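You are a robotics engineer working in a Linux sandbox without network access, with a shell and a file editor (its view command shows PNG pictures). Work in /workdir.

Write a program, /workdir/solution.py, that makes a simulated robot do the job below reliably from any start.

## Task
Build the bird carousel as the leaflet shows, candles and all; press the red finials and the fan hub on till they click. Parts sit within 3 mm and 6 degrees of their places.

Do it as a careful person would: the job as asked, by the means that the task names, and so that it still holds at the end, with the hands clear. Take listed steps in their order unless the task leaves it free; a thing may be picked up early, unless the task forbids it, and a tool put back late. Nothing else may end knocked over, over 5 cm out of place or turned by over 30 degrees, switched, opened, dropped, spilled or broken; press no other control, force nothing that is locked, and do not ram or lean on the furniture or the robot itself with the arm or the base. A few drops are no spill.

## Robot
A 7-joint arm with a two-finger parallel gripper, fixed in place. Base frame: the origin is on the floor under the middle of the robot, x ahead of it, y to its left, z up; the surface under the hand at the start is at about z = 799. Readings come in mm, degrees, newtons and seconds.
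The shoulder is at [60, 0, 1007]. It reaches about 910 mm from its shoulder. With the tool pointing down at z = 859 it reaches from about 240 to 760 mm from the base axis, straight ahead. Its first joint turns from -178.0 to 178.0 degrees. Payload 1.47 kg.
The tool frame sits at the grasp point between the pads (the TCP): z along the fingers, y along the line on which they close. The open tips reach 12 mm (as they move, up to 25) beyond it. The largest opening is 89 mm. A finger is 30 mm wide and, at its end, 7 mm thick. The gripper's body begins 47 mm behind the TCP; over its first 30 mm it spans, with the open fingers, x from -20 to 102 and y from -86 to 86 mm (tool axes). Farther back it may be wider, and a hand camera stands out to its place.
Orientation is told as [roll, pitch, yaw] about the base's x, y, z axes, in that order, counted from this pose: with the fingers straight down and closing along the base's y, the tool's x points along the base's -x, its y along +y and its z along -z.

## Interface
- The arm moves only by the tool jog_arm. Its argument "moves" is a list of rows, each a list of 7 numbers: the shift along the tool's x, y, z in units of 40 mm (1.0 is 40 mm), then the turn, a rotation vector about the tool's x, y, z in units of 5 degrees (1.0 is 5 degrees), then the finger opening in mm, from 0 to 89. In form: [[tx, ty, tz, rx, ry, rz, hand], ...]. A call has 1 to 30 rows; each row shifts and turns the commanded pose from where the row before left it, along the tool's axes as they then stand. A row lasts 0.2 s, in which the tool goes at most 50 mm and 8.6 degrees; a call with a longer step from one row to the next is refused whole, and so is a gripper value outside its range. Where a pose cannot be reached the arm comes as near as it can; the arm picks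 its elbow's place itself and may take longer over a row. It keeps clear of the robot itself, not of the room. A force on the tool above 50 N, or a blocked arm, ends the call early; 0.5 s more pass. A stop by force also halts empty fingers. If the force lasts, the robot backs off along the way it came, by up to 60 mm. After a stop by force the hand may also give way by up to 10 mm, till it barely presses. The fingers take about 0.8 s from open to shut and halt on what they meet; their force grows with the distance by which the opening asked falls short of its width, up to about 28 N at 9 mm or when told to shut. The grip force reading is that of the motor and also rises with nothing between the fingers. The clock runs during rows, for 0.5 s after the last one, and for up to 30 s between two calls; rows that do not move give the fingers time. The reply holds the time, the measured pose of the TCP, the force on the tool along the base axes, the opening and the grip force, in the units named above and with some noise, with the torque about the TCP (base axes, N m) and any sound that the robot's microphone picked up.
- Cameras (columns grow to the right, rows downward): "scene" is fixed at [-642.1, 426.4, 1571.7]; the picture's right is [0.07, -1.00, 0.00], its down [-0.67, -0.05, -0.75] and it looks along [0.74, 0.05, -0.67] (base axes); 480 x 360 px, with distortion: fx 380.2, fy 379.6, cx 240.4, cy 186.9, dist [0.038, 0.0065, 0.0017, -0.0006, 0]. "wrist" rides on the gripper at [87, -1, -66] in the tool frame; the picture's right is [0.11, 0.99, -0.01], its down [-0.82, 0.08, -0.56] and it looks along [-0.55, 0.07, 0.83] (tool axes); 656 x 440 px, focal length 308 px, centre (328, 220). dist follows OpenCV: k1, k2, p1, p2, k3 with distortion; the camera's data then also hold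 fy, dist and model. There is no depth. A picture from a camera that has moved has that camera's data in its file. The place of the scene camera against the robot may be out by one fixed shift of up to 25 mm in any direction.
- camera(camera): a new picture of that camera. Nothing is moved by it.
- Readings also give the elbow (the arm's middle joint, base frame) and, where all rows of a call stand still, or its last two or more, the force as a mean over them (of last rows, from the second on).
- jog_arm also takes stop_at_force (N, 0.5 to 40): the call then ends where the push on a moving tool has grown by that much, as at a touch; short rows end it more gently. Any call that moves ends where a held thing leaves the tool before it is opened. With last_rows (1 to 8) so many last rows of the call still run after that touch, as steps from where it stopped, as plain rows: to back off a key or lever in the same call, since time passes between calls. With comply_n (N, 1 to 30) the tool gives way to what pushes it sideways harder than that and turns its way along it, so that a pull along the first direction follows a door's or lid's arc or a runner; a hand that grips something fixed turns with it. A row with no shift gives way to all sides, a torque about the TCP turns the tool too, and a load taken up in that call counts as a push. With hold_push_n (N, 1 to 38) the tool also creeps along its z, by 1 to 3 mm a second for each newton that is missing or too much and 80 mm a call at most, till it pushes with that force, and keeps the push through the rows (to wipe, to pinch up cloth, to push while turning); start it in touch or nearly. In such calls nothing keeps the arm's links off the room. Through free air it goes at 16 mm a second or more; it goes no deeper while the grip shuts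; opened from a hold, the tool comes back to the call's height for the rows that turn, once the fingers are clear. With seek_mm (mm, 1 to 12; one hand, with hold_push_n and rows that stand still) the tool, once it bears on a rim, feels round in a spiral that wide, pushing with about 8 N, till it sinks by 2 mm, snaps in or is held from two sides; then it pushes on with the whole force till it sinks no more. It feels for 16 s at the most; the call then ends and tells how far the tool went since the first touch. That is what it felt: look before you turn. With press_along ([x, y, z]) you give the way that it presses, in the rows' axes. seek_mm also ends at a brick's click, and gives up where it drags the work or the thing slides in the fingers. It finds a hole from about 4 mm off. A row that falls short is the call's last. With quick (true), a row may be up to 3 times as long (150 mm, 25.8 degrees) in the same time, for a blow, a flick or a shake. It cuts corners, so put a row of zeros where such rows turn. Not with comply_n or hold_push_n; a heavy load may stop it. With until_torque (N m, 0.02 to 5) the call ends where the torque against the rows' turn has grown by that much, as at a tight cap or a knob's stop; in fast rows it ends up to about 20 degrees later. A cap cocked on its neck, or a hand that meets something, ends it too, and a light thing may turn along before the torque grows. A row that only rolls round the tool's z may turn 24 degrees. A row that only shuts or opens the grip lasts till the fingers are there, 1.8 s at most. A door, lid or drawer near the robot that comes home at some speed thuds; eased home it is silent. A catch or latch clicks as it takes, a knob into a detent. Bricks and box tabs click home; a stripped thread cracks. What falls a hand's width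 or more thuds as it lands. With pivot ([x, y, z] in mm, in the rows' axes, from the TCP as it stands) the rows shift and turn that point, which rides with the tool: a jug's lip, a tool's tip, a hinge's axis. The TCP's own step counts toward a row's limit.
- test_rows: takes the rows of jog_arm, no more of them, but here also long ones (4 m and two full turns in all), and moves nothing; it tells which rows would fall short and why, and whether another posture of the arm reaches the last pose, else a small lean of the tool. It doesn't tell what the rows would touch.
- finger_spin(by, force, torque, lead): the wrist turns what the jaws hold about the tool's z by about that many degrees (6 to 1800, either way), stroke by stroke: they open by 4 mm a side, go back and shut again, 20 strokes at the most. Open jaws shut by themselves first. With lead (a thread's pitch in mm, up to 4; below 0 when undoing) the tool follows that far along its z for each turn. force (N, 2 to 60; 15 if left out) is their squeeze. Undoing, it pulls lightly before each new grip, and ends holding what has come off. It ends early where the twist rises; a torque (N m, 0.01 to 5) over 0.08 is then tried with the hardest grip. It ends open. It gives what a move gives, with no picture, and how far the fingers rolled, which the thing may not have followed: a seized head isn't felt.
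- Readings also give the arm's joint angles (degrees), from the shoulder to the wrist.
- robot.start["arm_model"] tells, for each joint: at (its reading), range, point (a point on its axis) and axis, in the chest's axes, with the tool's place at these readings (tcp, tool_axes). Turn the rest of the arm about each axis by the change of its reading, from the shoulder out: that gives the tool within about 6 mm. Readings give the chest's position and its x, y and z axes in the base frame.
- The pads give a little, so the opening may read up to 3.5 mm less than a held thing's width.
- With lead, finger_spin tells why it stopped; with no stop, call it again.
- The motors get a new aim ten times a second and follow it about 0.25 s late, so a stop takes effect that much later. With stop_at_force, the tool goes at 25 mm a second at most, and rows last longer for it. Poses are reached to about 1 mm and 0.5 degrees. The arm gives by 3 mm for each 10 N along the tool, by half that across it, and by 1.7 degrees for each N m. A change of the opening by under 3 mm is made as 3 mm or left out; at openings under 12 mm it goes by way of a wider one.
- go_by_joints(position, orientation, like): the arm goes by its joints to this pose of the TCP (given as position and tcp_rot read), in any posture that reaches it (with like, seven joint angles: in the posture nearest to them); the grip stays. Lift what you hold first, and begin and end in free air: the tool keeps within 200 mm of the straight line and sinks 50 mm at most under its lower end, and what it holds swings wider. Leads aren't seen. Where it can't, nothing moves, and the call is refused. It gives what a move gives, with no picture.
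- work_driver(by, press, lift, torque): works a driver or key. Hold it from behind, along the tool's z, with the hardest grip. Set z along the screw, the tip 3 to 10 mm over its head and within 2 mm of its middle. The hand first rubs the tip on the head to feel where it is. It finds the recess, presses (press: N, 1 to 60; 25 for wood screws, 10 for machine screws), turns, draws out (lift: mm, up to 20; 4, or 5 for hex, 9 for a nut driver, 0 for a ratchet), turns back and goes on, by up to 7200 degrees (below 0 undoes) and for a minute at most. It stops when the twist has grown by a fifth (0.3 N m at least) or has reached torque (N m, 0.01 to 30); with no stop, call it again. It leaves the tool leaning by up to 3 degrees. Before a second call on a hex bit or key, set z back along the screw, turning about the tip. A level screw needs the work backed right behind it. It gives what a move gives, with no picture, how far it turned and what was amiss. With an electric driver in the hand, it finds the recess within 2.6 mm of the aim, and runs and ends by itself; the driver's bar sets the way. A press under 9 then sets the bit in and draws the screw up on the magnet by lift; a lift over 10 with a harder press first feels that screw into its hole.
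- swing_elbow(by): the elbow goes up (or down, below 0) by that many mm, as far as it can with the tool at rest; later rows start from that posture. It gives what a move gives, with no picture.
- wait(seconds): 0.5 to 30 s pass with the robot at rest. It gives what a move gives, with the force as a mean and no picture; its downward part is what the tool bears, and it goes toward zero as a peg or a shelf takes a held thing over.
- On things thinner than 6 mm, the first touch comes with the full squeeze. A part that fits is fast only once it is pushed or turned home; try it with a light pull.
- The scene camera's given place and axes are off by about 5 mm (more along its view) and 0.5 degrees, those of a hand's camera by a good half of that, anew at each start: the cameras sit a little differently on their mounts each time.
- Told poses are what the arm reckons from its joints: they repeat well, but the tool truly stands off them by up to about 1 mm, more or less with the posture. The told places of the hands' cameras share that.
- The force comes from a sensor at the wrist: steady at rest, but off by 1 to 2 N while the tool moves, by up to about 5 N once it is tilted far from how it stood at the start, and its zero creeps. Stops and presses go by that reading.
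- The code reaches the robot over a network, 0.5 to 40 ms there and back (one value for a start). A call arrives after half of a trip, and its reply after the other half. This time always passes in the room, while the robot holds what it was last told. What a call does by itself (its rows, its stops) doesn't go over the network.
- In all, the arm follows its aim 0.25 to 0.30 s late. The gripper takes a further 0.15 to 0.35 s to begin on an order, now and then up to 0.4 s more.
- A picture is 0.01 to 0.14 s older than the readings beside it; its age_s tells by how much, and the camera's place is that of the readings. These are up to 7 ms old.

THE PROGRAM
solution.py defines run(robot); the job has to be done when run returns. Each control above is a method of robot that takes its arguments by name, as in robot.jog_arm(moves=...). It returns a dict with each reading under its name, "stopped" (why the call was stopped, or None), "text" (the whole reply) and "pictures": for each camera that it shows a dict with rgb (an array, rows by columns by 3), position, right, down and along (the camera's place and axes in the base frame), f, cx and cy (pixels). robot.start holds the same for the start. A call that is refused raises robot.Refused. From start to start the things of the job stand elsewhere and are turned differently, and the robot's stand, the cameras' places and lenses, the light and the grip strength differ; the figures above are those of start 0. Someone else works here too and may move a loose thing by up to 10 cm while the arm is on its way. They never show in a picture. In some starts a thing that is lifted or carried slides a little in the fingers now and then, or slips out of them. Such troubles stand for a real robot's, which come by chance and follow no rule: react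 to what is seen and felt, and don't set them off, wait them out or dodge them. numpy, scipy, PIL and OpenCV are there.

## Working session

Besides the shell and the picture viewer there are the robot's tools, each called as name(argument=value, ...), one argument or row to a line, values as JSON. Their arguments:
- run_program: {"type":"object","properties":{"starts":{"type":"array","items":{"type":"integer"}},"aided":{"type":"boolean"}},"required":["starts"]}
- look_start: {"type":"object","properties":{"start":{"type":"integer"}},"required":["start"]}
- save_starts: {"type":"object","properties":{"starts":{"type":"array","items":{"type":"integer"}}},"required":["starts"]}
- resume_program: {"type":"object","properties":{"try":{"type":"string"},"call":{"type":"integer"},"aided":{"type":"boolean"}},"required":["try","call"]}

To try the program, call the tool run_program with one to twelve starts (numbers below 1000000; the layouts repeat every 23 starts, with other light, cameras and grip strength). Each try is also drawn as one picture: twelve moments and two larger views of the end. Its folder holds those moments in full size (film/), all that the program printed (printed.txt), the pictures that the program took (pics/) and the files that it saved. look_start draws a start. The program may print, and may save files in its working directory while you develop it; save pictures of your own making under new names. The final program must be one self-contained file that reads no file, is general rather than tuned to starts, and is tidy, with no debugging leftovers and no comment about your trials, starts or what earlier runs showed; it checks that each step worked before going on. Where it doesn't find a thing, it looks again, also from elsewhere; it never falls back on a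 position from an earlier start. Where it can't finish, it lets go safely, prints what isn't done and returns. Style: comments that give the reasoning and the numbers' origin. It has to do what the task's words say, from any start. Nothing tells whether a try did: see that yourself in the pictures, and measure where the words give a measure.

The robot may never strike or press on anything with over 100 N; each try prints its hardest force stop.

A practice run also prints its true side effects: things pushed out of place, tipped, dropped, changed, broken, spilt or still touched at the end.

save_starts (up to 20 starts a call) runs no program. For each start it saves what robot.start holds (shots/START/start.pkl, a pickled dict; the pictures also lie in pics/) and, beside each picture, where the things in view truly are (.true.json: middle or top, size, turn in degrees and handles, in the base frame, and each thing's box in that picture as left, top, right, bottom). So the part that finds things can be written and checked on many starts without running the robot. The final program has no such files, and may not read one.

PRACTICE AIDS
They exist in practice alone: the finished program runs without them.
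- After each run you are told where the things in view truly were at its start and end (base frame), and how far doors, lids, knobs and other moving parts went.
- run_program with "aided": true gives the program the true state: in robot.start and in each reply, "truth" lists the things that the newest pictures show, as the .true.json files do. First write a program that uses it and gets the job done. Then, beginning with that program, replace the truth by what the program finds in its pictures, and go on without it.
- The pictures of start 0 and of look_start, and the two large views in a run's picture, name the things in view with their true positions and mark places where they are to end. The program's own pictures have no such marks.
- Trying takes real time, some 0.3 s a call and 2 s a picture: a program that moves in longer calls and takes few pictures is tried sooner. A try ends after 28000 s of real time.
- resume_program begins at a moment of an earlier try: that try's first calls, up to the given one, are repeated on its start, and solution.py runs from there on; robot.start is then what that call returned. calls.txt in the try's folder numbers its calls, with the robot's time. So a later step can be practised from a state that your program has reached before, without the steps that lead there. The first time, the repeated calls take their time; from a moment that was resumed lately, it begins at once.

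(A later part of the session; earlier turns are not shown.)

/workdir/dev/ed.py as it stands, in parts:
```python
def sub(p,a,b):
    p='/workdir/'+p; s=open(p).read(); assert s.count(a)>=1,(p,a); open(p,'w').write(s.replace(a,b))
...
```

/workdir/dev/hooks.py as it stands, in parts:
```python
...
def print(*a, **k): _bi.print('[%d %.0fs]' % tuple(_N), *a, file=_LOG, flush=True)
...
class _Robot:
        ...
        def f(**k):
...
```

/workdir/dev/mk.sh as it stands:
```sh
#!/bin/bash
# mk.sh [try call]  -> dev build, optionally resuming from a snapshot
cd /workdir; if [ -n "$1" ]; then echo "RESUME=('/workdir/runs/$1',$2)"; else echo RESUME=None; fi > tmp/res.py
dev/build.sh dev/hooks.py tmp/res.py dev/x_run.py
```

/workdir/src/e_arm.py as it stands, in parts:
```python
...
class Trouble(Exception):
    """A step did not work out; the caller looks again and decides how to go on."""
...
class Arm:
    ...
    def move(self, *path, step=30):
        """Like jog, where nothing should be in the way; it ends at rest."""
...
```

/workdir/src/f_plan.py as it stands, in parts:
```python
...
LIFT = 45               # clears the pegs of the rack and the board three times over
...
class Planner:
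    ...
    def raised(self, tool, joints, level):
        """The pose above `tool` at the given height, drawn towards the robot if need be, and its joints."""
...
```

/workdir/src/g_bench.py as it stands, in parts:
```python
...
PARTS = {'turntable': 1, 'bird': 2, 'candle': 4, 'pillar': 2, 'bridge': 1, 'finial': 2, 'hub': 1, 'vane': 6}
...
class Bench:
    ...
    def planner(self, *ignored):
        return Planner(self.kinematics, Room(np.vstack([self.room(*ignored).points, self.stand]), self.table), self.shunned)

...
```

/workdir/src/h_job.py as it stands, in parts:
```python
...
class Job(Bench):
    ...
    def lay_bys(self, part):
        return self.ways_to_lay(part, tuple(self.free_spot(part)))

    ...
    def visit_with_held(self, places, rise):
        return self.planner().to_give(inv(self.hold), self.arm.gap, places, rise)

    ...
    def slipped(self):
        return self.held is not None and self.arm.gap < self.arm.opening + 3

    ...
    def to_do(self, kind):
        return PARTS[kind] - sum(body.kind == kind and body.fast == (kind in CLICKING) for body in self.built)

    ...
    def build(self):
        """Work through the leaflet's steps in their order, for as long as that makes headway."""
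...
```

```bash
cd /workdir && cat src/g_bench.py
```

```text
# ---------------------------------------------------------------------------------------------
# The bench: what is where, and moving about and looking without touching anything
# ---------------------------------------------------------------------------------------------

PARTS = {'turntable': 1, 'bird': 2, 'candle': 4, 'pillar': 2, 'bridge': 1, 'finial': 2, 'hub': 1, 'vane': 6}
TOLD_TABLE = 799        # from the robot's description; the true height is within 10 mm of it
# How far a part may be off in its seat, by the play of its pegs and the arm's own error of about
# half a millimetre: (mm sideways, mm up, degrees of lean, degrees of turn).
PLAY = {'base': (0.7, 0.4, 0.05, 0.4), 'turntable': (0.5, 0.3, 1, 4), 'bird': (0.5, 0.3, 0.5, 4),
        'candle': (0.4, 0.3, 1, 0), 'pillar': (0.4, 0.3, 0.3, 0), 'bridge': (0.7, 0.4, 0.2, 0.5),
        'finial': (0.7, 0.4, 0.3, 0), 'hub': (1.2, 0.4, 0.4, 4), 'vane': (0.5, 0.4, 4, 3)}
# (radius, bearing) from the shoulder of overlapping views from above, covering the arm's side of the table.
SURVEY = [(400, b) for b in (-5, 20, 45, 70, 95)] + [(600, b) for b in (85, 66, 47, 28, 9, -10)] + [(520, -26)]


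class Bench:
    def __init__(self, robot):
        self.arm, self.kinematics = Arm(robot), Kinematics(robot.start)
        self.mount_error, self.table, self.scale = np.eye(4), TOLD_TABLE, 1.0
        self.shapes, self.bodies, self.built, self.clutter = {}, [], [], np.zeros((0, 3))
        self.base = self.edge = self.held = None
        self.hold = self.first_hold = None      # the held part's pose in the tool frame, now and when it was taken
        self.overview, self.shunned = [], []
        self.gone = []          # (kind, place) of parts that were last seen there
        self.stale = False      # whether something has turned out not to be as the overview shows
        # The arm's own foot, and the mast beside it on the robot's stand (placed from the scene camera's view).
        stand = Shape([lathe([(65, -250), (65, 60)]), lathe([(42, -250), (42, 550)], (-200, 180, 0))])
        self.stand = self.kinematics.shoulder + stand.skin(15)[0]

    def all_of(self, kind):
        return [body for body in self.bodies if body.kind == kind]

    def loose(self, kind):
        return [body for body in self.all_of(kind) if body not in self.built]

    def besides(self, *parts):
        return [body for body in self.bodies if body not in (*parts, self.held)]

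    def on_table(self, point):
        return np.array([point[0], point[1], self.table])

    def room(self, *ignored):
        return Room(np.vstack([self.clutter] + [body.points for body in self.besides(*ignored)]), self.table)

    def planner(self, *ignored):
        return Planner(self.kinematics, Room(np.vstack([self.room(*ignored).points, self.stand]), self.table), self.shunned)

    def look(self):
        picture = self.arm.picture()
        tool = told_camera(picture) @ inv(self.arm.mount)
        return View(picture, tool, self.arm.gap, self.mount_error, self.held and self.held.moved(tool @ self.hold))

    def aiming(self, target, distance, side, lean):
        """The tool pose that centres a target, with the camera on the given side (a bearing) of the hand.

        At a `lean` of 0 the fingers point straight down, at 33 the camera does.
        """
        T = turn(Z, side + 180) @ pose(FINGERS_DOWN) @ turn(Y, lean) @ pose(self.arm.mount[:3, :3])
        return shift(target - distance * T[:3, 2]) @ T @ inv(self.arm.mount)

    def load(self):
        """The box round the held part, in the tool frame."""
        if self.held is None:
            return None
        corners = apply(self.hold, self.held.shape.corners)
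        corners = np.vstack([corners, corners * (1, -1, 1)])
        return corners.min(0), corners.max(0)

    def travel(self, tool, joints):
        arm, planner = self.arm, Planner(self.kinematics, self.room(), [])
        first, stops = planner.route((arm.tool, arm.joints), (tool, joints), max(arm.opening, arm.gap), self.load())
        if apart(arm.tool, first)[0] > 2:
            arm.move(first)
        for stop in stops:
            arm.swing_to(*stop)
        arm.move(tool)

    def back_away(self):
        """Draw the hand out of a tight spot, upward or along its fingers, whichever has more room."""
        arm, room = self.arm, self.planner().room
        if room.spare(arm.tool, arm.gap) < 2:
            ways = [shift(LIFT * Z) @ arm.tool] + [arm.tool @ shift(-BACK_OFF * Z)] * (self.held is None)
            arm.jog(max(ways, key=lambda T: sum(min(room.spare(between(arm.tool, T, t), arm.gap), 1) for t in (0.2, 0.5, 1))),
                    step=5, stop_at_force=15)

    def look_at(self, target, distance, sides=range(0, 360, 30), leans=(33, 10)):
        """A list of one picture, from the handiest of the given directions; empty if none leaves room."""
        arm, planner, options = self.arm, self.planner(), []
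        opening = arm.opening if self.held else WIDE_OPEN       # open fingers hide the least
        for side, lean in itertools.product(sides, leans):
            tool = self.aiming(target, distance, side, lean)
            if planner.room.spare(tool, opening, self.load()) > 1.5:
                strain, joints = self.kinematics.follow([tool])
                if strain < 1.5 and planner.room.clears_arm(self.kinematics.forward(joints)[1]):
                    options.append((strain + np.abs(joints[0] - arm.joints).max() / 100, (tool, joints[0])))
        if not options:
            return []
        self.travel(*cheapest(options))
        if arm.opening != opening:
            arm.grip(opening)
        return [self.look()]

    def look_round_carousel(self):
        middle, facing = apply(self.base.pose, 110 * Z), bearing(self.base.middle - self.kinematics.shoulder)
        views = self.look_at(middle, 290, leans=(25,))
        for side in (-110, 0, 110):
            views += self.look_at(middle, 290, facing + side + np.array([-20, 0, 20]), (-25, -10))
        return views

    def come_to(self, tool, joints):
        """Go to a pose by way of one beside it; the two pictures together tell depth."""
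        room, options = self.planner().room, []
        for offset in ((0, 70, -25), (0, -70, -25), (0, 80, -70), (0, -80, -70), (-60, 0, -50), (0, 0, -50)):
            beside = tool @ shift(offset)
            (solved,), (reached,) = self.kinematics.solve([beside], joints)
            spare = min(room.spare(between(tool, beside, t), self.arm.opening, self.load()) for t in (0.3, 0.6, 1))
            if reached and spare > 0.8 and np.abs(solved - joints).max() < 50:
                options.append((self.kinematics.strain(solved) + len(options) / 4 - beside[2, 3] / 200, (beside, solved)))
        if not options:
            self.travel(tool, joints)
            return [self.look()]
        self.travel(*cheapest(options))
        first = self.look()
        self.arm.move(tool)
        return [first, self.look()]

    def overlook(self):
        """Picture the whole table from 400 mm up, where the fingers clear all that stands on it."""
        arm, foot = self.arm, self.on_table(self.kinematics.shoulder)
        arm.move(self.planner().raised(arm.tool, arm.joints, self.table + 330)[0])
        arm.opening, self.overview = WIDE_OPEN, []
        for radius, side in SURVEY:
            tool = frame(-Z, heading(side + 90), foot + radius * heading(side) + 400 * Z) @ turn(Z, 180) @ inv(arm.mount)
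            if not self.overview:
                arm.swing_to([tool], self.kinematics.follow([tool])[1])
            arm.move(tool, step=45)
            self.overview.append(self.look())
        return self.atlas()

    def atlas(self):
        return Atlas(self.overview, self.on_table(self.kinematics.shoulder) + 380 * heading(40), 600)

    def calibrate(self, T, scale, views):
        T, self.scale, self.mount_error, match = calibrate(T, scale, views)
        if match < 0.3:
            raise Trouble('the base was not found')
        self.table = T[2, 3]
        self.shapes = {kind: Shape(solids, self.scale) for kind, solids in SOLIDS.items()}
        self.base = Body('base', self.shapes['base'], T)
        self.bodies, self.built = [self.base], [self.base]
        for view in self.overview + views:
            view.correct(self.mount_error)
        self.edge = find_table_edge(self.overview, T[:3, 3], self.on_table(self.kinematics.shoulder))

    def survey(self):
        """Find the base, calibrate the camera on it, then find the parts and the clutter."""
        atlas = self.overlook()
        T, scale = find_base(self.overview, atlas.middle, 400)
        views = nearest_views(self.overview, T[:3, 3], 6)
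        self.calibrate(T, scale, views)
        # The camera's place on the hand shows only when the hand turns and leans about a fixed thing.
        self.clutter = find_clutter(self.overview, self.edge, self.bodies)
        self.add_found(('turntable', 'candle', 'pillar'))
        facing, views = bearing(T[:3, 3] - self.kinematics.shoulder), views[:3]
        for side, lean in ((-130, 0), (-85, -15), (-45, 15), (0, -20), (45, 15), (85, -15), (130, 0)):
            for distance in (185, 230, 280):
                more = self.look_at(self.base.middle, distance, [facing + side], (lean,))
                views += more
                if more:
                    break
        self.calibrate(self.base.pose, self.scale, views)
        self.find_loose()

    def survey_again(self):
        """Keep what is still in its place, and find the rest afresh."""
        atlas = self.overlook()
        if not self.refit(self.base, nearest_views(self.overview, self.base.middle, 5)):
            self.find_base_again(atlas)
        self.bodies = [body for body in self.bodies if body in self.built or body.kind in HOLES
                       or self.refit(body, nearest_views(self.overview, body.middle, 4))]
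        self.find_loose()
        self.stale = False

    def find_base_again(self, atlas):
        near = Atlas(atlas.views, self.on_table(self.base.middle), 130)
        before, views = self.base.pose, nearest_views(atlas.views, self.base.middle, 5)
        for _, body in search('base', self.base.shape, USUAL_RESTS['base'], 2, near, []):
            # The base looks the same turned half round; it will have turned the lesser way.
            self.carry(self.base, cheapest([(apart(T, before)[1], T) for T in (body.pose, body.pose @ turn(Z, 180))]))
            if self.refit(self.base, views):
                return
        self.carry(self.base, before)
        raise Trouble('the base was not found')

    def add_found(self, kinds):
        whole = self.atlas()
        for kind in kinds:
            # From above a pillar is a mere dark dot, so it is sought where the candles stand.
            candles = [body.middle for body in self.all_of('rack') or self.loose('candle') if kind == 'pillar']
            atlas = Atlas(self.overview, self.on_table(np.mean(candles, 0)), 120) if candles else whole
            found = self.candidates(kind, USUAL_RESTS[kind], self.missing(kind), atlas)
            self.bodies += [body for score, body in found if score > RECOGNISED]

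    def add_board(self, kind, kinds_in_it):
        """A board's edges are soft and much hidden, so it is placed by the parts that stand in its holes."""
        feet = [self.on_table(body.pose[:3, 3])
                for name in kinds_in_it for body in self.loose(name) if body.pose[2, 2] > 0.99]
        holes, known = HOLES[kind] * self.scale, self.all_of(kind)
        boards = [Body(kind, self.shapes[kind], shift(a) @ turn(Z, bearing(b - a) - bearing(q - p)) @ shift(-p))
                  for a, b in itertools.combinations(feet, 2) for p, q in itertools.permutations(holes, 2)
                  if abs(norm(b - a) - norm(q - p)) < 3]

        def merit(board):
            filled = sum(norm(apply(board.pose, holes) - foot).min() < 3 for foot in feet)
            views = nearest_views(self.overview, board.middle, 4)
            return filled + (2 if board in known else sweep(board, views, lattice(2, 2)).max())

        if boards:
            self.bodies = self.besides(*known) + [max(known + boards, key=merit)]

    def missing(self, kind):
        return PARTS.get(kind, 1) - len(self.all_of(kind))

    def candidates(self, kind, rests, count, atlas):
        """Like search, leaving out places at which a closer look has shown no such part."""
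        empty = [place for other, place in self.gone if other == kind]
        found = search(kind, self.shapes[kind], rests, count + len(empty), atlas, self.bodies) if count else []
        return [(score, body) for score, body in found if all(norm(body.middle - place) > 5 for place in empty)][:count]

    def find_loose(self):
        self.add_found(PARTS)
        self.add_board('rack', ('candle', 'pillar'))
        self.add_board('board', ('vane',))
        self.clutter = find_clutter(self.overview, self.edge, self.bodies)

    def lose(self, part):
        self.bodies, self.built = self.besides(part), [body for body in self.built if body is not part]
        self.gone.append((part.kind, part.middle))

    def hunt(self, kind):
        """Look closely for a missing part: where it was last seen, then wherever the overview hints at one."""
        last = [place for other, place in self.gone if other == kind][-1:]
        if any(self.find_near(kind, place, 120) for place in last):
            return
        if not any(self.find_near(kind, hint.middle, 40) for _, hint in self.candidates(kind, all_rests(kind), 3, self.atlas())):
            self.stale = True
            raise Trouble(f'a {kind} was not found')

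    def find_near(self, kind, place, radius):
        """Look down on a patch from three sides for a part that lies there in any way; add it if it is there."""
        place = self.on_table(place)
        views = [view for side in (0, 120, 240) for view in self.look_at(place + 60 * heading(side), 210 + radius / 2)]
        atlas = Atlas(views or self.overview, place, radius)
        for score, body in search(kind, self.shapes[kind], all_rests(kind), 1, atlas, self.bodies):
            if score > RECOGNISED:
                if kind == 'vane':
                    body.pose = peg_side(body, atlas.views, self.bodies)
                self.bodies.append(body)
                self.clutter = self.clutter[cKDTree(body.points).query(self.clutter)[0] > 20]
                return body
        return None

    def look_afresh(self, part, radius):
        """Forget how a part lies, and find it again from close by."""
        self.lose(part)
        found = self.find_near(part.kind, part.middle, radius)
        if found is None:
            self.stale = True
            raise Trouble(f'a {part.kind} is not where it was')
        self.gone.pop()
        return found

    def refit(self, body, views):
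        """Correct a body's pose from close-ups. Returns whether it is still there."""
        lean, rise = PLAY[body.kind][2], 3 if body.kind == 'vane' else 0.3
        freedoms = [(PLAY[body.kind], body.pose)] * (body in self.built) + [((4, rise, lean, 8), shift(body.middle))]
        # Upright turned parts look the same from every side; so does the turntable with both its pins covered.
        plain = (body.kind in ('candle', 'pillar', 'finial') and body.pose[2, 2] > 0.9
                 or sum(bird.parent is body for bird in self.all_of('bird')) == 2)
        # A bird's round breast and foot match in any turn, which would hold the fit back from beak and tail.
        turns = (0, -10, 10, -20, 20) if body.kind == 'bird' else (0,)
        for (side, rise, lean, yaw), axes in freedoms:
            T, match = max((fit(body.moved(body.pose @ turn(Z, a)), views, self.besides(body),
                                (side, side, rise, lean, lean, 0 if plain else yaw), axes, (4 + side, 4, 3, 2, 1.3, 1, 1))
                            for a in turns), key=lambda result: result[1])
            if match > RECOGNISED:
                self.carry(body, T)
                return True
        return False

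    def confirm(self, body, views):
        """Refit a body; it has to be there in the newest view too, for it may be moved at any time."""
        if not (self.refit(body, views) and fit(body, views[-1:], self.besides(body), [0.5] * 6, reaches=(2, 1))[1] > 0.25):
            self.stale = True
            if body not in self.built:
                self.lose(body)
            raise Trouble(f'a {body.kind} is not where it was')

    def carry(self, body, T):
        """Move a body to pose T, and all that is built on it along with it."""
        for other in self.built:
            if other.parent is body:
                self.carry(other, T @ inv(body.pose) @ other.pose)
        body.pose = T

    def find_pins(self, turntable, views):
        """Turn the turntable's pose so that its pins lie on the two opposite spots that differ most from the disc."""
        circle = apply(turntable.pose, [apply(turn(Z, a), PINS[0] + (PIN_TOP - 4) * Z) * self.scale for a in range(360)])
        spindle = Body('spindle', Shape([lathe([(10, 0), (10, 90), (6, SPINDLE_TOP + 4)])], self.scale), turntable.pose)
        odd = np.zeros(360)
        for view in views:
            colours, clear = sample(view.lab, view.project(circle)[None])[0], view.shows(circle)
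            for body in self.besides(turntable) + view.in_front + [spindle]:
                clear &= ~body.hides(view.eye, circle)
            clear = ndimage.minimum_filter(clear, 9, mode='wrap')
            odd += np.minimum(norm(colours - ndimage.median_filter(colours, (45, 1), mode='wrap')), 20) * clear
        yaw = np.argmax(ndimage.gaussian_filter(odd[:180] + odd[180:], 3, mode='wrap'))
        turntable.pose = turntable.pose @ turn(Z, wrap(yaw, 180))

    def find_spin(self, turntable, views):
        """Follow the turntable, which spins at a touch, by the birds and vanes that ride on it."""
        riders = [body for body in self.built if body.kind in ('bird', 'vane')]
        if not riders:
            return self.find_pins(turntable, views)

        def match(yaw):
            motion = turntable.pose @ turn(Z, yaw) @ inv(turntable.pose)
            return np.mean([sweep(body.moved(motion @ body.pose), views, lattice(1.1, 1)).max() for body in riders])

        def refined(yaw):
            axes = turntable.pose @ turn(Z, yaw)
            moved = [body.moved(axes @ inv(turntable.pose) @ body.pose) for body in riders]
            poses, matches = zip(*(fit(body, views, self.besides(*riders) + [other for other in moved if other is not body],
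                                       (0.3, 0.3, 0.3, 0.3, 0.3, 4), axes, (3, 2, 1)) for body in moved))
            yaws = [np.degrees(rotvec(T @ inv(body.pose))[2]) for T, body in zip(poses, moved)]
            weights = np.array(matches) ** 4
            return -sum(matches), axes @ turn(Z, yaws @ weights / (weights.sum() + 0.01))

        (cost, T), found = refined(0), refined(max(range(-180, 180, 3), key=lambda yaw: match(yaw) - abs(yaw) / 2000))
        return self.carry(turntable, cheapest([(cost - 0.1, T), found]))

    def refit_carousel(self, views):
        seen = self.refit(self.base, views)
        for body in self.built:
            if body.kind == 'turntable':
                self.find_spin(body, views)
        return seen

    def ways_to_sit(self, part, tool):
        """Axes in the pads' plane, and the turns out of that plane that the held part may have taken."""
        across = tool[:3, 1] @ part.pose[:3, :3]
        if part.kind not in ('bird', 'vane') or abs(across[0]) > 0.5:
            return tool @ shift(15 * Z), [np.eye(4)]
        middle = apply(part.pose, (STEM if part.kind == 'vane' else BREAST) * self.scale)
        axes = frame(np.cross(part.pose[:3, 0], tool[:3, 1]), part.pose[:3, 0], middle)
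        if part.kind == 'bird':     # its round body rolls on the pads till its foot or its tail meets one
            return axes, [turn(Z, yaw) @ turn(X, roll) for yaw in range(-16, 17, 8) for roll in (-6, 0, 6)]
        # A vane's stem can only be rolled as the finger gap allows, which reads 0.3 mm wide.
        rolls = np.arange(0, 180, 3)
        misfit = np.abs(stem_width(rolls) * self.scale + 0.3 - self.arm.gap)
        rolls = wrap(bearing(across[1:]) - rolls[misfit < misfit.min() + 0.45], 180)
        return axes, [turn(X, roll) for roll in rolls if abs(roll) < 55]

    def refit_held(self, view):
        """See how the part sits in the fingers: it can slide and swivel in the plane of the pads."""
        part = self.held.moved(view.tool @ self.first_hold)
        pads, turns = self.ways_to_sit(part, view.tool)
        roll, yaw = {'bird': (2, 3), 'vane': (2, 0.5)}.get(part.kind, (0.3, 0.5))
        view.in_front.pop()
        T, match = fit(part, [view], self.besides(), (0.4, 0.7, 0.3, roll, 0.7, yaw), pads)
        slides, guesses = lattice(12, 1)[:, [0, 2, 1]] @ pads[:3, :3].T, []
        for out_of_plane, swivel in itertools.product(turns, range(-24, 25, 3)):
            rolled = part.moved(pads @ out_of_plane @ inv(pads) @ part.pose)
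            turned = part.moved(pads @ turn(Y, swivel) @ inv(pads) @ rolled.pose)
            costs = norm(slides) / 150 + abs(swivel) / 300 - sweep(turned, [view], slides)
            guesses.append((costs.min(), rolled, shift(slides[costs.argmin()]) @ turned.pose))
        for _, rolled, guess in sorted(guesses, key=lambda entry: entry[0])[:5]:
            slid, better = fit(rolled, [view], self.besides(), (1, 0.7, 2, roll, 5, yaw), pads, (4, 3, 2, 1.3, 1, 1), guess)
            # Depth shows poorly in one picture, so only a shift in the picture counts as a slide.
            pixels = norm(view.project(part.moved(slid).points) - view.project(part.moved(T).points)).max()
            if better > match + 0.03 and pixels > 4:
                T, match = slid, better
                self.first_hold = inv(view.tool) @ T
        self.hold = inv(view.tool) @ T
        view.in_front.append(self.held.moved(T))
        return match
```

```bash
cd /workdir && cat src/h_job.py
```

```text
# ---------------------------------------------------------------------------------------------
# The job
# ---------------------------------------------------------------------------------------------

# For each kind: what it goes on, its places there, and how far it slides from the first touch to home.
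BRIDGE_SEAT = SOCKET_TOP - PILLAR_FOOT + PILLAR_SHOULDER
SEATS = {
    'turntable': ('base', [shift(PLATE_TOP * Z)], SOCKET_TOP - PLATE_TOP),
    'bird': ('turntable', [shift(at + DISC_TOP * Z) @ turn(Z, bearing(at) + 90) for at in PINS], PIN_TOP - DISC_TOP),
    'candle': ('base', [shift(at + PLATE_TOP * Z) for at in CUPS], SOCKET_TOP - PLATE_TOP),
    'pillar': ('base', [shift(at + (SOCKET_TOP - PILLAR_FOOT) * Z) for at in SOCKETS], PILLAR_FOOT),
    'bridge': ('base', [shift(BRIDGE_SEAT * Z)], PLATE_TOP + SPINDLE_TOP - BRIDGE_SEAT),
    'finial': ('bridge', [shift(at + BRIDGE_TOP * Z) for at in SOCKETS], PILLAR_TOP - PILLAR_SHOULDER - BRIDGE_TOP),
    'hub': ('turntable', [shift(COLLAR_TOP * Z)], SPINDLE_TOP - COLLAR_TOP),
    'vane': ('hub', [turn(Z, 60 * k) @ shift((HUB_HOLE, 0, HUB_TOP)) for k in range(6)], VANE_PEG)}
CLICKING = ('finial', 'hub')
PATIENCE = 24           # steps without a part more in place; finding a dropped part and turning it over takes about 8
# Where to try for a hole that is not where it was seen: rings a peg's play apart.
FEELING = [0 * X] * 2 + [heading(a) for a in range(0, 360, 60)] + [2 * heading(a) for a in range(0, 360, 36)]


class Job(Bench):
    # ----- Choosing

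    def seats(self, kind, exact=True):
        """The places in the carousel that are still free for a kind, in every turn that will do."""
        on, seats, _ = SEATS[kind]
        taken = [body.pose[:3, 3] for body in self.built if body.kind == kind]
        places = []
        for parent, seat, yaw in itertools.product(self.built, seats, SAME_TO_HOLD.get(kind, ROUND)):
            seat = pose(seat[:3, :3], seat[:3, 3] * self.scale) @ turn(Z, yaw)
            if parent.kind == on and all(norm((parent.pose @ seat)[:3, 3] - point) > 8 for point in taken):
                # Turntable and hub spin freely, but if the hand can, they go on as the leaflet draws them.
                unlike = exact and yaw % {'turntable': 180, 'hub': 60}.get(kind, 1) > 0
                places.append(Place(parent.pose @ seat, 5 * unlike, (parent, seat)))
        return places

    def entry(self, kind):
        return SEATS[kind][2] * self.scale

    def free_spot(self, part):
        """The place on the table with the most room for a leaning hand."""
        foot = self.on_table(self.kinematics.shoulder)
        spots = foot + lattice(600, 20)
        spots = spots[(apply(inv(self.edge), spots)[:, 0] > 90) & np.any([view.shows(spots) for view in self.overview], 0)]
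        points = self.planner(part).room.points[::5]
        return max(spots, key=lambda spot: np.min(norm((points - spot)[:, :2]) - 0.6 * (points[:, 2] - self.table))
                   - abs(norm(spot - foot) - 470) / 8)

    def lay_bys(self, part):
        return self.ways_to_lay(part, tuple(self.free_spot(part)))

    @functools.cache
    def ways_to_lay(self, part, spot):
        """Poses at a spot to let go of a part in; each costs as much as going on from how it will then lie."""
        alike = SAME_TO_HOLD.get(part.kind, ROUND)
        downs = np.array([apply(turn(Z, yaw) @ turn(Y, tilt), Z) for tilt in range(2, 180, 8)
                          for yaw in np.arange(0, 1 if alike is ROUND else 360 / len(alike), 8 / heading(tilt)[1])])
        ends, falls = part.shape.topple(downs)
        rests = np.argmax(angle(ends[:, None], ends) < 22, 1)

        @functools.cache
        def onward(rest, yaw):
            T = set_down(part.shape, turn(Z, yaw) @ inv(frame(-ends[rest], (1, 2, 3))), spot)
            plan = self.plan_from(part, T, self.seats(part.kind, False))
            return T, min(plan.cost, 20) if plan else 20 + angle(ends[rest], -Z) / 10

        places = []
        for (down, rest, fall), yaw in itertools.product(zip(downs, rests, falls), range(0, 360, 45)):
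            # The fingers jog it as they open, so it is judged by the worst that a few degrees can do.
            cost = fall / 2 + max(onward(other, yaw)[1] for other in set(rests[angle(downs, down) < 12]))
            T = set_down(part.shape, onward(rest, yaw)[0] @ swing(down, ends[rest]), spot)
            places += [Place(T @ turn(Z, same), cost) for same in alike]
        least = min(place.cost for place in places)
        return [Place(place.pose, place.cost - least) for place in places]

    def plan_from(self, part, T, goals):
        starts = [Place(T @ turn(Z, yaw)) for yaw in SAME_TO_HOLD.get(part.kind, ROUND)]
        grasps = grasps_for(part.kind, part.shape, goals[0].seat is None)
        return self.planner(part).plan(grasps, starts, goals, self.entry(part.kind) + 35)

    def plan(self, part):
        """A plan to bring the part to its place or, if it lies too awkwardly for that, to turn it over."""
        plan = self.plan_from(part, part.pose, self.seats(part.kind, False))
        if plan is None and self.plan_from(part, part.pose, [Place(part.pose)]):
            plan = self.plan_from(part, part.pose, self.lay_bys(part))
        return plan

    def choose(self, kind):
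        """The part of a kind to take next and its plan, which is None if no part can be got at."""
        def covered(part):
            points = part.points
            others = np.vstack([body.points for body in self.besides(part) if body.kind in PARTS])
            distance, k = cKDTree(points[:, :2]).query(others[:, :2])
            return np.any((distance < 1) & (others[:, 2] > points[k, 2]))

        # What lies askew has few grasps, so it goes first, while the carousel still has the most room.
        options = []
        for part in sorted(self.loose(kind), key=lambda body: (covered(body), round(body.pose[2, 2], 1))):
            if kind == 'vane' and part.pose[2, 2] < 0.995:
                # From high up, a vane on its back can pass for one the right way up.
                part = self.look_afresh(part, 30)
            plan = self.plan(part)
            if plan:
                options.append((plan.cost, (part, plan)))
                if plan.cost < 3 or part.pose[2, 2] < 0.995:
                    break
        return cheapest(options) if options else (part, None)

    # ----- Handling

    def come_near(self, visit, stop):
        """Go to one of a visit's stops, looking on the way. If that fails, the visit stays shunned."""
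        self.shunned.append(visit.stops[0])
        views = self.come_to(visit.stops[stop], visit.joints[stop])
        self.shunned.pop()
        return views

    def take(self, part, plan):
        arm, visit = self.arm, plan.take
        arm.opening, on_part = visit.opening, inv(part.pose) @ visit.stops[0]
        views = self.come_near(visit, 1)
        self.confirm(part, views)
        tool = part.pose @ on_part
        if part.kind == 'turntable':
            self.find_pins(part, views)
        self.shunned.append(tool)
        if arm.jog(tool, step=5, stop_at_force=6):
            raise Trouble(f'the hand met something on its way to a {part.kind}')
        arm.grip(plan.grasp.width - 16)         # the full squeeze comes at 9 mm under the width
        print('took', part.kind, 'gap', arm.gap, 'width %.1f' % plan.grasp.width, 'off', (inv(tool) @ arm.tool)[:3, 3])
        # A vane's stem gets up to 6.5 mm narrower as it rolls.
        if not -(7.5 if part.kind == 'vane' else 2.5) < arm.gap - plan.grasp.width < 2.5 or arm.gap < 3:
            arm.grip(visit.opening)
            raise Trouble(f'the fingers did not close on a {part.kind} as they should')
        self.shunned.pop()
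        # Closing, the pads centre the part between them, but do not move it along them.
        self.held = part
        self.hold = self.first_hold = shift((inv(arm.tool) @ tool)[:3, 3] * (1, 0, 1)) @ inv(tool) @ part.pose
        arm.move(shift(LIFT * Z) @ arm.aim, step=8)
        if self.refit_held(self.look()) < 0.25:
            arm.jog(tool, step=5, stop_at_force=3)
            self.let_go(visit.opening)
            self.look_afresh(part, 60)
            raise Trouble(f'a {part.kind} did not sit in the fingers as it should')

    def let_go(self, opening):
        arm, part = self.arm, self.held
        part.pose, self.held = arm.tool @ self.hold, None
        arm.grip(opening)
        arm.move(arm.aim @ shift(-BACK_OFF * Z), step=10)

    def visit_with_held(self, places, rise):
        return self.planner().to_give(inv(self.hold), self.arm.gap, places, rise)

    def set_aside(self):
        """Put the held part down on free table, and see how it has come to rest."""
        arm, part = self.arm, self.held
        visit = self.visit_with_held(self.lay_bys(part), LIFT)
        if visit is None:
            raise Trouble(f'there is no room to put a {part.kind} down')
        self.travel(visit.stops[2], visit.joints[2])
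        arm.move(shift(8 * Z) @ visit.stops[0])
        arm.jog(visit.stops[0], step=1.2, stop_at_force=2)
        self.let_go(visit.opening)
        self.look_afresh(part, 60)

    def draw_clear(self, part):
        """Lay the shut fingertips on a part that lies too close to something, and draw it away."""
        arm, planner = self.arm, self.planner(part)
        touch = apply(part.pose, (55 * X + 6.2 * Z) * self.scale) if part.kind == 'vane' else part.middle
        touch[2] = part.points[norm((part.points - touch)[:, :2]) < 12, 2].max()
        others, points = cKDTree(planner.room.points), part.points[::4]

        def crowding(way):
            return sum(np.mean(1 / (others.query(points + t * way)[0] + 2) ** 2) for t in (0.15, 0.4, 0.7, 1))

        for way in sorted((35 * heading(a) for a in range(0, 360, 20)), key=crowding)[:5]:
            # The hand needs room all along its way, so the things round it are smeared the other way.
            planner.room = Room(np.vstack([others.data - t * way for t in (0, 0.5, 1)]), self.table)
            places = [Place(shift(touch + 3 * Z) @ turn(Z, yaw) @ turn(axis, lean)) for yaw in ROUND
                      for axis, lean in ((X, 0), (X, 20), (X, -20), (Y, -15))]
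            visit = planner.to_give(frame(-Z, X, tip_reach(0) * Z), 0, places, LIFT)
            if visit and apply(inv(self.edge), part.middle + way)[0] > 45:
                arm.opening = 0
                self.confirm(part, self.come_near(visit, 2))
                arm.move(shift(10 * Z) @ visit.stops[0], step=8)
                arm.jog(shift(-8 * Z) @ visit.stops[0], step=1.2, stop_at_force=2)
                arm.jog(shift(-Z) @ arm.tool, shift(way - Z) @ arm.tool, step=3, stop_at_force=10)
                arm.move(shift(LIFT * Z) @ arm.tool, step=8)
                self.look_afresh(part, 70)
                return
        self.stale = True
        raise Trouble(f'the hand cannot get at a {part.kind}')

    def short_of(self, goal):
        """How far the held part still is above a pose."""
        return (self.arm.tool @ self.hold - goal)[2, 3]

    def lower(self, aim, entry, force, enough):
        """Feel the held part into its hole; it begins to enter `entry` mm above the pose that aim() sees."""
        arm, goal = self.arm, aim([])
        for attempt, offset in enumerate(FEELING):
            arm.line_up(shift(offset) @ goal @ shift((entry + 3) * Z) @ inv(self.hold),
                        apply(self.hold, self.held.shape.low[2] * Z))
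            tip = lambda: apply(arm.tool @ self.hold, self.held.shape.low[2] * Z) - apply(goal, self.held.shape.low[2] * Z)
            e0 = tip()
            stopped = arm.jog(shift(-(self.short_of(goal) + (force - 3) / 3) * Z) @ arm.aim, step=1.2, stop_at_force=force)
            print('lower', self.held.kind, attempt, offset[:2], 'before', e0, 'after', tip(), 'entry %.1f' % entry, bool(stopped))
            if self.slipped():
                raise Trouble(f'a {self.held.kind} slipped out of the fingers')
            if self.short_of(goal) < enough:
                return goal
            arm.move(shift(round(entry + 3 - self.short_of(goal)) * Z) @ arm.aim)
            if attempt % 7 == 0:
                view = self.look()
                self.refit_held(view)
                goal = aim([view])
        raise Trouble(f'a {self.held.kind} did not find its hole')

    def slipped(self):
        return self.held is not None and self.arm.gap < self.arm.opening + 3

    def give(self):
        """Put the held part into a free place of its kind. Returns False if this grasp does not allow it."""
        arm, part = self.arm, self.held
        entry = self.entry(part.kind)
        for _ in range(4):
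            visit = self.visit_with_held(self.seats(part.kind), entry + 35)
            if visit is None:
                return False
            parent, seat = visit.place.seat
            views = self.come_near(visit, 2)
            self.refit_held(views[-1])
            self.refit_carousel(views)

            def aim(more):
                self.confirm(parent, views + more)
                return parent.pose @ seat

            if max(apart(aim([]) @ inv(self.hold), visit.stops[0])) < 5:
                break
        if part.kind == 'bridge':
            for body in self.all_of('turntable') + self.all_of('pillar'):
                self.refit(body, views)
            tops = [apply(body.pose, PILLAR_TOP * self.scale * Z) for body in self.all_of('pillar')]
            tip = apply(self.all_of('turntable')[0].pose, (SPINDLE_TOP - 6) * self.scale * Z)
            goal = parent.pose @ seat
            print('bridge', tip - goal[:3, 3], np.mean(tops, 0) - goal[:3, 3], wrap(bearing(tops[0] - tops[1]) - bearing(goal[:3, 0]), 180), norm(tops[0] - tops[1]) / self.scale)
            self.lower(lambda more: shift((tip - goal[:3, 3]) * (1, 1, 0) + 24 * self.scale * Z) @ goal, entry - 24 * self.scale, 3, 2)
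            entry = 20 * self.scale
        clicks = arm.clicks
        goal = self.lower(aim, entry, 3 if part.kind in ('bird', 'vane') else 7, entry - 3.5)
        if part.kind in CLICKING:
            part.fast = arm.push(25, lambda: arm.clicks > clicks)
        else:
            arm.push(12, lambda: self.short_of(goal) < 1.2)
        print('short', self.short_of(goal), part.fast)
        self.let_go(visit.opening)
        part.pose, part.parent, part.seat = goal, parent, seat
        self.built.append(part)
        self.check_seated(part)
        return True

    def seated(self, part):
        """Whether a part is believed to be within the task's 3 mm and 6 degrees, with a margin for the camera.

        A peg that is home holds its part within 3.5 degrees, which is closer than a lean can be seen;
        only a bird can turn farther, on its round pin.
        """
        off = inv(part.parent.pose @ part.seat) @ part.pose
        proud = part.kind in CLICKING and not part.fast     # it may stand high till it is pressed
        print('seated', part.kind, off[:3, 3], np.degrees(rotvec(off)))
        return (norm(off[:3, 3] * (1, 1, not proud)) < 2.5 and angle(off[:3, 2], Z) < 8
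                and (part.kind != 'bird' or abs(bearing(off[:3, 0])) < 4.5))

    def check_seated(self, part):
        """See that a part is in its place, from here or else from other sides; if not, it counts as loose again."""
        views, facing = [self.look()], bearing(part.middle - self.kinematics.shoulder)
        if part.kind in ('bird', 'vane'):       # these show little from behind the hand, and best from above
            views += self.look_at(part.middle, 220, leans=(20,))
        for side in (-90, 90, 0, None):
            self.refit_carousel(views)
            self.refit(part.parent, views)
            seen = self.refit(part, views)
            if seen and self.seated(part):
                return
            if side is not None:
                views += self.look_at(part.middle, 240, facing + side + np.array([-30, 0, 30]), (-20, 0))
        self.built.remove(part)
        part.parent, part.fast = None, False
        if not seen:
            self.lose(part)
        raise Trouble(f'a {part.kind} did not stay in its place')

    def press(self, part):
        """Press a part home with the shut fingertips, till it clicks; push fits take up to 35 N."""
        arm, clicks = self.arm, self.arm.clicks
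        tips = frame(-Z, X, (part.shape.high[2] + tip_reach(0)) * Z)
        visit = self.planner(part).to_give(tips, 0, [Place(part.pose @ turn(Z, yaw)) for yaw in ROUND], LIFT)
        if visit is None:
            raise Trouble(f'there is no room to press a {part.kind}')
        arm.opening, before = 0, part.middle
        self.refit_carousel(self.come_near(visit, 2))
        if norm(part.middle - before) > 5:
            raise Trouble('the carousel has moved')
        tool = shift(part.middle - before) @ visit.stops[0]
        arm.move(shift(12 * Z) @ tool)
        arm.jog(shift(-5 * Z) @ tool, step=1.5, stop_at_force=3)
        print('press touch', (arm.tool - tool)[:3, 3])
        part.fast = arm.push(40, lambda: arm.clicks > clicks)
        print('press end', (arm.tool - tool)[:3, 3])
        arm.move(visit.stops[2])
        self.check_seated(part)

    # ----- The whole job

    def to_do(self, kind):
        return PARTS[kind] - sum(body.kind == kind and body.fast == (kind in CLICKING) for body in self.built)

    def advance(self, kind):
        """Do the next thing that is needed for a kind, from whatever state the last one has left."""
        if self.slipped():
            part, self.held = self.held, None
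            part.pose, self.stale = self.arm.tool @ self.hold, True
            self.lose(part)
        self.back_away()
        unpressed = [body for body in self.built if body.kind in CLICKING and not body.fast]
        if self.base is None:
            self.survey()
        elif self.held:
            self.set_aside()
        elif self.stale:
            self.survey_again()
        elif unpressed:
            self.press(unpressed[0])
        elif self.missing(kind):
            self.hunt(kind)
        else:
            part, plan = self.choose(kind)
            if plan is None:
                self.draw_clear(part)
            else:
                self.take(part, plan)
                if plan.give.place.seat:
                    self.give()

    def inspect(self):
        """Look at the finished carousel from all round. Parts that are merely stood in may have been jogged."""
        views = self.look_round_carousel()
        self.refit_carousel(views)
        doubted = [part for part in self.built[1:] if not (self.refit(part, views) and self.seated(part))]
        print('INSPECT', [part.kind for part in doubted])
        for part in doubted:
            if part.kind in ('bird', 'candle', 'vane'):
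                self.check_seated(part)
            else:
                print(f'A {part.kind} was put in its place, but can no longer be seen to be there.')

    def build(self):
        """Work through the leaflet's steps in their order, for as long as that makes headway."""
        least, idle = np.inf, 0
        while idle < PATIENCE:
            left = [kind for kind in PARTS for _ in range(self.to_do(kind))]
            least, idle = min(least, len(left)), 0 if len(left) < least else idle + 1
            try:
                if not left:
                    return self.inspect()
                self.advance(left[0])
            except Trouble as trouble:
                print(f'Looking again: {trouble}.')
```

```bash
cd /workdir && cat dev/hooks.py dev/x_run.py dev/ed.py dev/lg.sh
```

```text
# ======================= DEV HOOKS =======================
import pickle as _pk, time as _time, traceback as _tb, builtins as _bi
np.set_printoptions(suppress=True, precision=2, linewidth=200)
cv2.setNumThreads(1)
_LOG = open('log.txt', 'w'); _T0 = _time.time(); _N = [0, 0.0]
def print(*a, **k): _bi.print('[%d %.0fs]' % tuple(_N), *a, file=_LOG, flush=True)
def _p(T): return '%s z%s yaw %.1f' % (T[:3, 3], T[:3, 2].round(3), bearing(T[:3, 0]))
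class _Robot:
    def __init__(s, r): s.r = r; s.start = r.start; s.Refused = r.Refused; s.calls = []; s.truth = None
    def __getattr__(s, name):
        def f(**k):
            _N[0] += 1
            try: d = getattr(s.r, name)(**k)
            except s.r.Refused as e: print("REFUSED", name, e); s.calls.append((_N[0], "refused", k, {})); raise
            _N[1] = d.get('time', _N[1]); s.truth = d.get('truth', s.truth)
            s.calls.append((_N[0], name, k, {x: y for x, y in d.items() if x != 'pictures'}))
            extra = [l for l in d.get('text', '').split('\n') if l and l.split(':')[0] not in ('time', 'position', 'tcp_rot', 'ft_force', 'mean force', 'torque', 'finger_gap', 'finger_force', 'joint angles', 'elbow', 'chest position', 'chest axes', 'stops so far', "joints allow a turn about the tool's z of") and 'changed by as much' not in l]
            if extra and name != 'camera': print('   TEXT', name, ' | '.join(extra)[:300])
            return d
        return f
def _state(b): return dict(scale=b.scale, err=b.mount_error, table=b.table, edge=b.edge, clutter=b.clutter, mount=b.arm.mount, bodies=[(x.kind, x.pose, x in b.built) for x in b.bodies])
_cal = calibrate
def calibrate(*a):
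    r = _cal(*a); print('calibrate', len(a[2]), _p(r[0]), 'scale %.4f' % r[1], r[2][:3, 3], np.degrees(rotvec(r[2])), 'match %.2f' % r[3]); return r
def _bgr(lab): return np.clip(cv2.cvtColor(lab.astype(np.float32), cv2.COLOR_Lab2BGR) * 255, 0, 255).astype(np.uint8)
def _overlay(view, body, others, text, size=300):
    uv = view.project(apply(body.pose, view.contour(body, others)[0])); U = uv
    if len(uv) < 2: uv = np.array([[0, 0], [656, 440.]])
    c = (uv.min(0) + uv.max(0)) / 2; h = np.ptp(uv, axis=0).max() / 2 + 25; k = size / 2 / h
    M = -np.array([[k, 0, size / 2 - k * c[0]], [0, k, size / 2 - k * c[1]]]); M[:, 2] += size
    im = cv2.warpAffine(_bgr(view.lab), M, (size, size), flags=cv2.INTER_CUBIC)
    for p in U @ M[:, :2].T + M[:, 2]: cv2.circle(im, tuple(int(round(a * 16)) for a in p), 8, (0, 255, 0), -1, cv2.LINE_AA, 4)
    cv2.putText(im, text, (3, 14), 0, 0.45, (0, 0, 0), 3); cv2.putText(im, text, (3, 14), 0, 0.45, (255, 255, 255), 1)
    return im
import sys as _sys
_fit = fit; _IMS = []
def fit(body, views, others, *a, **k):
    T, m = _fit(body, views, others, *a, **k)
    who = _sys._getframe(1).f_code.co_name
    if who in ('refit', 'confirm') or who == '<genexpr>' and _sys._getframe(2).f_code.co_name == 'refit' and (body.kind != 'bird' or m > 0.5):
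        who = who.replace('<genexpr>', 'refit')
        D = T @ inv(body.pose); d = apply(D, body.middle) - body.middle; r = np.degrees(rotvec(D))
        if 'held' in who: d = d @ views[0].tool[:3, :3]; r = r @ views[0].tool[:3, :3]
        print('  ', who, body.kind, 'm %.2f' % m, 'd', d, 'r', r, '->', _p(T))
        for v in views[-2:]: _IMS.append((_N[0], body.kind, cv2.imencode('.jpg', _overlay(v, body.moved(T), others, '%d %s %s %.2f' % (_N[0], who, body.kind, m)))[1]))
    return T, m
_plan = Planner.plan
def _plan2(s, *a):
    t = _time.process_time(); r = _plan(s, *a)
    if _sys._getframe(2).f_code.co_name == 'onward': pass
    elif r: print('PLAN %.1fs' % (_time.process_time() - t), 'seat' if r.give.place.seat else 'ASIDE', 'grasp', _p(r.grasp.pose), 'w %.1f costs %.1f %.1f %.1f' % (r.grasp.width, r.grasp.cost, r.take.cost, r.give.cost), 'lean %.0f %.0f' % (angle(r.take.stops[0][:3, 2], -Z), angle(r.give.stops[0][:3, 2], -Z)), 'open %.0f' % (r.take.opening - r.grasp.width), r.take.joints[0].round(), r.give.joints[0].round())
    else: print('PLAN none %.1fs' % (_time.process_time() - t))
    return r
Planner.plan = _plan2
_rh = Bench.refit_held; _HELD = []
def _rh2(b, v):
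    h0, f0 = b.hold, b.first_hold; m = _rh(b, v); _HELD.append((_N[0], b.held.kind, f0, b.hold, b.arm.gap, m))
    D = b.hold @ inv(h0); c = apply(h0, b.held.shape.low[2] * Z)
    print('held', b.held.kind, 'm %.2f' % m, 'gap', b.arm.gap, 'foot', apply(D, c) - c, 'r', np.degrees(rotvec(D)), 'SLID' if f0 is not b.first_hold else '')
    _IMS.append((_N[0], 'held', cv2.imencode('.jpg', _overlay(View(*v._args, b.mount_error), v.in_front[-1], [], '%d held %.2f' % (_N[0], m)))[1])); return m
Bench.refit_held = _rh2
_search = search
def search(kind, *a):
    t = _time.process_time(); r = _search(kind, *a)
    print('search', kind, 'r%d' % a[3].radius, '%.1fs' % (_time.process_time() - t), ['%.2f %s t%.0f' % (s, b.middle.round(), angle(b.pose[:3, 2], Z)) for s, b in r]); return r
_T_init = Trouble.__init__
def _ti(s, *a): _T_init(s, *a); print('TROUBLE', *a)
Trouble.__init__ = _ti
def _freeze(b):
    ix = {id(x): i for i, x in enumerate(b.bodies)}
    d = {k: v for k, v in b.__dict__.items() if k not in ('arm', 'kinematics', 'shapes', 'bodies', 'built', 'base', 'held', 'overview')}
    return dict(d=d, arm={k: v for k, v in b.arm.__dict__.items() if k != 'robot'}, kin=b.kinematics.__dict__, n=list(_N),
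                seats=[x.seat for x in b.bodies], bodies=[(x.kind, x.pose, ix.get(id(x.parent))) for x in b.bodies], built=[ix[id(x)] for x in b.built], held=ix.get(id(b.held)))
_View_init = View.__init__
def _vi(s, *a): _View_init(s, *a); s._args = a[:3]
View.__init__ = _vi
_saved = [None]
def _snap(b):
    print('SNAP'); _pk.dump(_freeze(b), open('snap%d.pkl' % _N[0], 'wb'))
    if _saved[0] is not b.overview: _saved[0] = b.overview; _pk.dump([v._args for v in b.overview], open('overview%d.pkl' % _N[0], 'wb'))
_adv = Job.advance
def _adv2(b, kind):
    if b.base is not None: _snap(b)
    _adv(b, kind)
Job.advance = _adv2
def _thaw(folder, n, r):
    import glob
    f = _pk.load(open('%s/snap%d.pkl' % (folder, n), 'rb'))
    b = Job.__new__(Job); b.gone = []; b.stale = False; b.__dict__.update(f['d']); b.arm = Arm.__new__(Arm); b.arm.__dict__.update(f['arm']); b.arm.robot = r
    b.kinematics = Kinematics.__new__(Kinematics); b.kinematics.__dict__.update(f['kin']); _N[:] = f['n']
    b.shapes = {k: Shape(v, b.scale) for k, v in SOLIDS.items()}; b.bodies = [Body(k, b.shapes[k], frame(T[:3, 2], T[:3, 0], T[:3, 3])) for k, T, _ in f['bodies']]
    for x, (_, _, p) in zip(b.bodies, f['bodies']): x.parent = None if p is None else b.bodies[p]
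    for i, x in enumerate(b.bodies): x.seat = f['seats'][i] if 'seats' in f else x.parent and inv(x.parent.pose) @ x.pose
    b.built = [b.bodies[i] for i in f['built']]; b.base = b.built[0]; b.held = None if f['held'] is None else b.bodies[f['held']]
    ov = max(k for k in (int(g.split('overview')[-1][:-4]) for g in glob.glob(folder + '/overview*.pkl')) if k <= n)
    b.overview = [View(*a, b.mount_error) for a in _pk.load(open('%s/overview%d.pkl' % (folder, ov), 'rb'))]
    return b
def run(robot):
    r=_Robot(robot); b=_thaw(*RESUME,r) if RESUME else Job(r)
    try: b.build()
    except Exception: print(_tb.format_exc()); _bi.print('CRASH')
    _bi.print('todo',{k:b.to_do(k) for k in PARTS if b.to_do(k)}, _N)
    print('real',_time.time()-_T0,'cpu',_time.process_time())
    _pk.dump(r.calls,open('calls.pkl','wb')); _pk.dump(_IMS,open('ims.pkl','wb')); _pk.dump(_HELD,open('held.pkl','wb')); _snap(b)
def sub(p,a,b):
    p='/workdir/'+p; s=open(p).read(); assert s.count(a)>=1,(p,a); open(p,'w').write(s.replace(a,b))
def cut(p,a,b,new):
    p='/workdir/'+p; s=open(p).read(); i=s.index(a); j=s.index(b,i) if b else len(s); open(p,'w').write(s[:i]+new+s[j:])
#!/bin/bash
# lg.sh run from to : condensed log
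awk -F'[][ ]' -v a=${2:-0} -v b=${3:-99999} '!/^\[/ || ($2>=a && $2<=b)' /workdir/runs/$1/log.txt | sed 's/  */ /g; s/\[ /[/g' | cut -c1-${W:-170}
```

```bash
cd /workdir && cat > tmp/e.py <<'EOF'
exec(open('/workdir/dev/ed.py').read())
sub('src/h_job.py','''        visit = self.visit_with_held(self.lay_bys(part), LIFT)
        if visit is None:
            raise Trouble(f'there is no room to put a {part.kind} down')
''','''        visit = self.visit_with_held(self.lay_bys(part), LIFT) or self.taken_at
''')
sub('src/h_job.py','"""Put the held part down on free table, and see how it has come to rest."""','"""Put the held part down on free table, or else where it came from, and see how it has come to rest."""')
sub('src/h_job.py','''        self.held = part
''','''        self.held, self.taken_at = part, visit
''')
sub('src/g_bench.py','self.base = self.edge = self.held = None','self.base = self.edge = self.held = self.taken_at = None')
sub('src/h_job.py','''            except Trouble as trouble:
                print(f'Looking again: {trouble}.')
''','''            except (Trouble, self.arm.robot.Refused) as trouble:
                print(f'Looking again: {trouble}.')

    def finish(self):
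        """Put down whatever is still held, lift the hand clear, and tell what is not done."""
        def lift_clear():
            self.arm.move(self.planner().raised(self.arm.tool, self.arm.joints, self.table + 330)[0])

        for step in [self.back_away] + [self.set_aside] * bool(self.held and not self.slipped()) + [lift_clear]:
            try:
                step()
            except (Trouble, self.arm.robot.Refused) as trouble:
                print(f'While clearing up: {trouble}.')
        left = [f'{self.to_do(kind)} of {count} {kind}' for kind, count in PARTS.items() if self.to_do(kind)]
        print(f'Not in place: {", ".join(left)}.' if left else 'The carousel is built.')


def run(robot):
    job = Job(robot)
    try:
        job.build()
    finally:
        job.finish()
''')
sub('dev/hooks.py',"seats=[x.seat for x in b.bodies],","seats=[x.seat for x in b.bodies], fast=[x.fast for x in b.bodies],")
sub('dev/hooks.py',"    b.built = [b.bodies","    for x, k in zip(b.bodies, f.get('fast', ())): x.fast = k\n    b.built = [b.bodies")
sub('dev/x_run.py',"try: b.build()","try: b.build(); b.finish()")
EOF
python3 tmp/e.py && dev/mk.sh
```

```text
2131 solution.py
```

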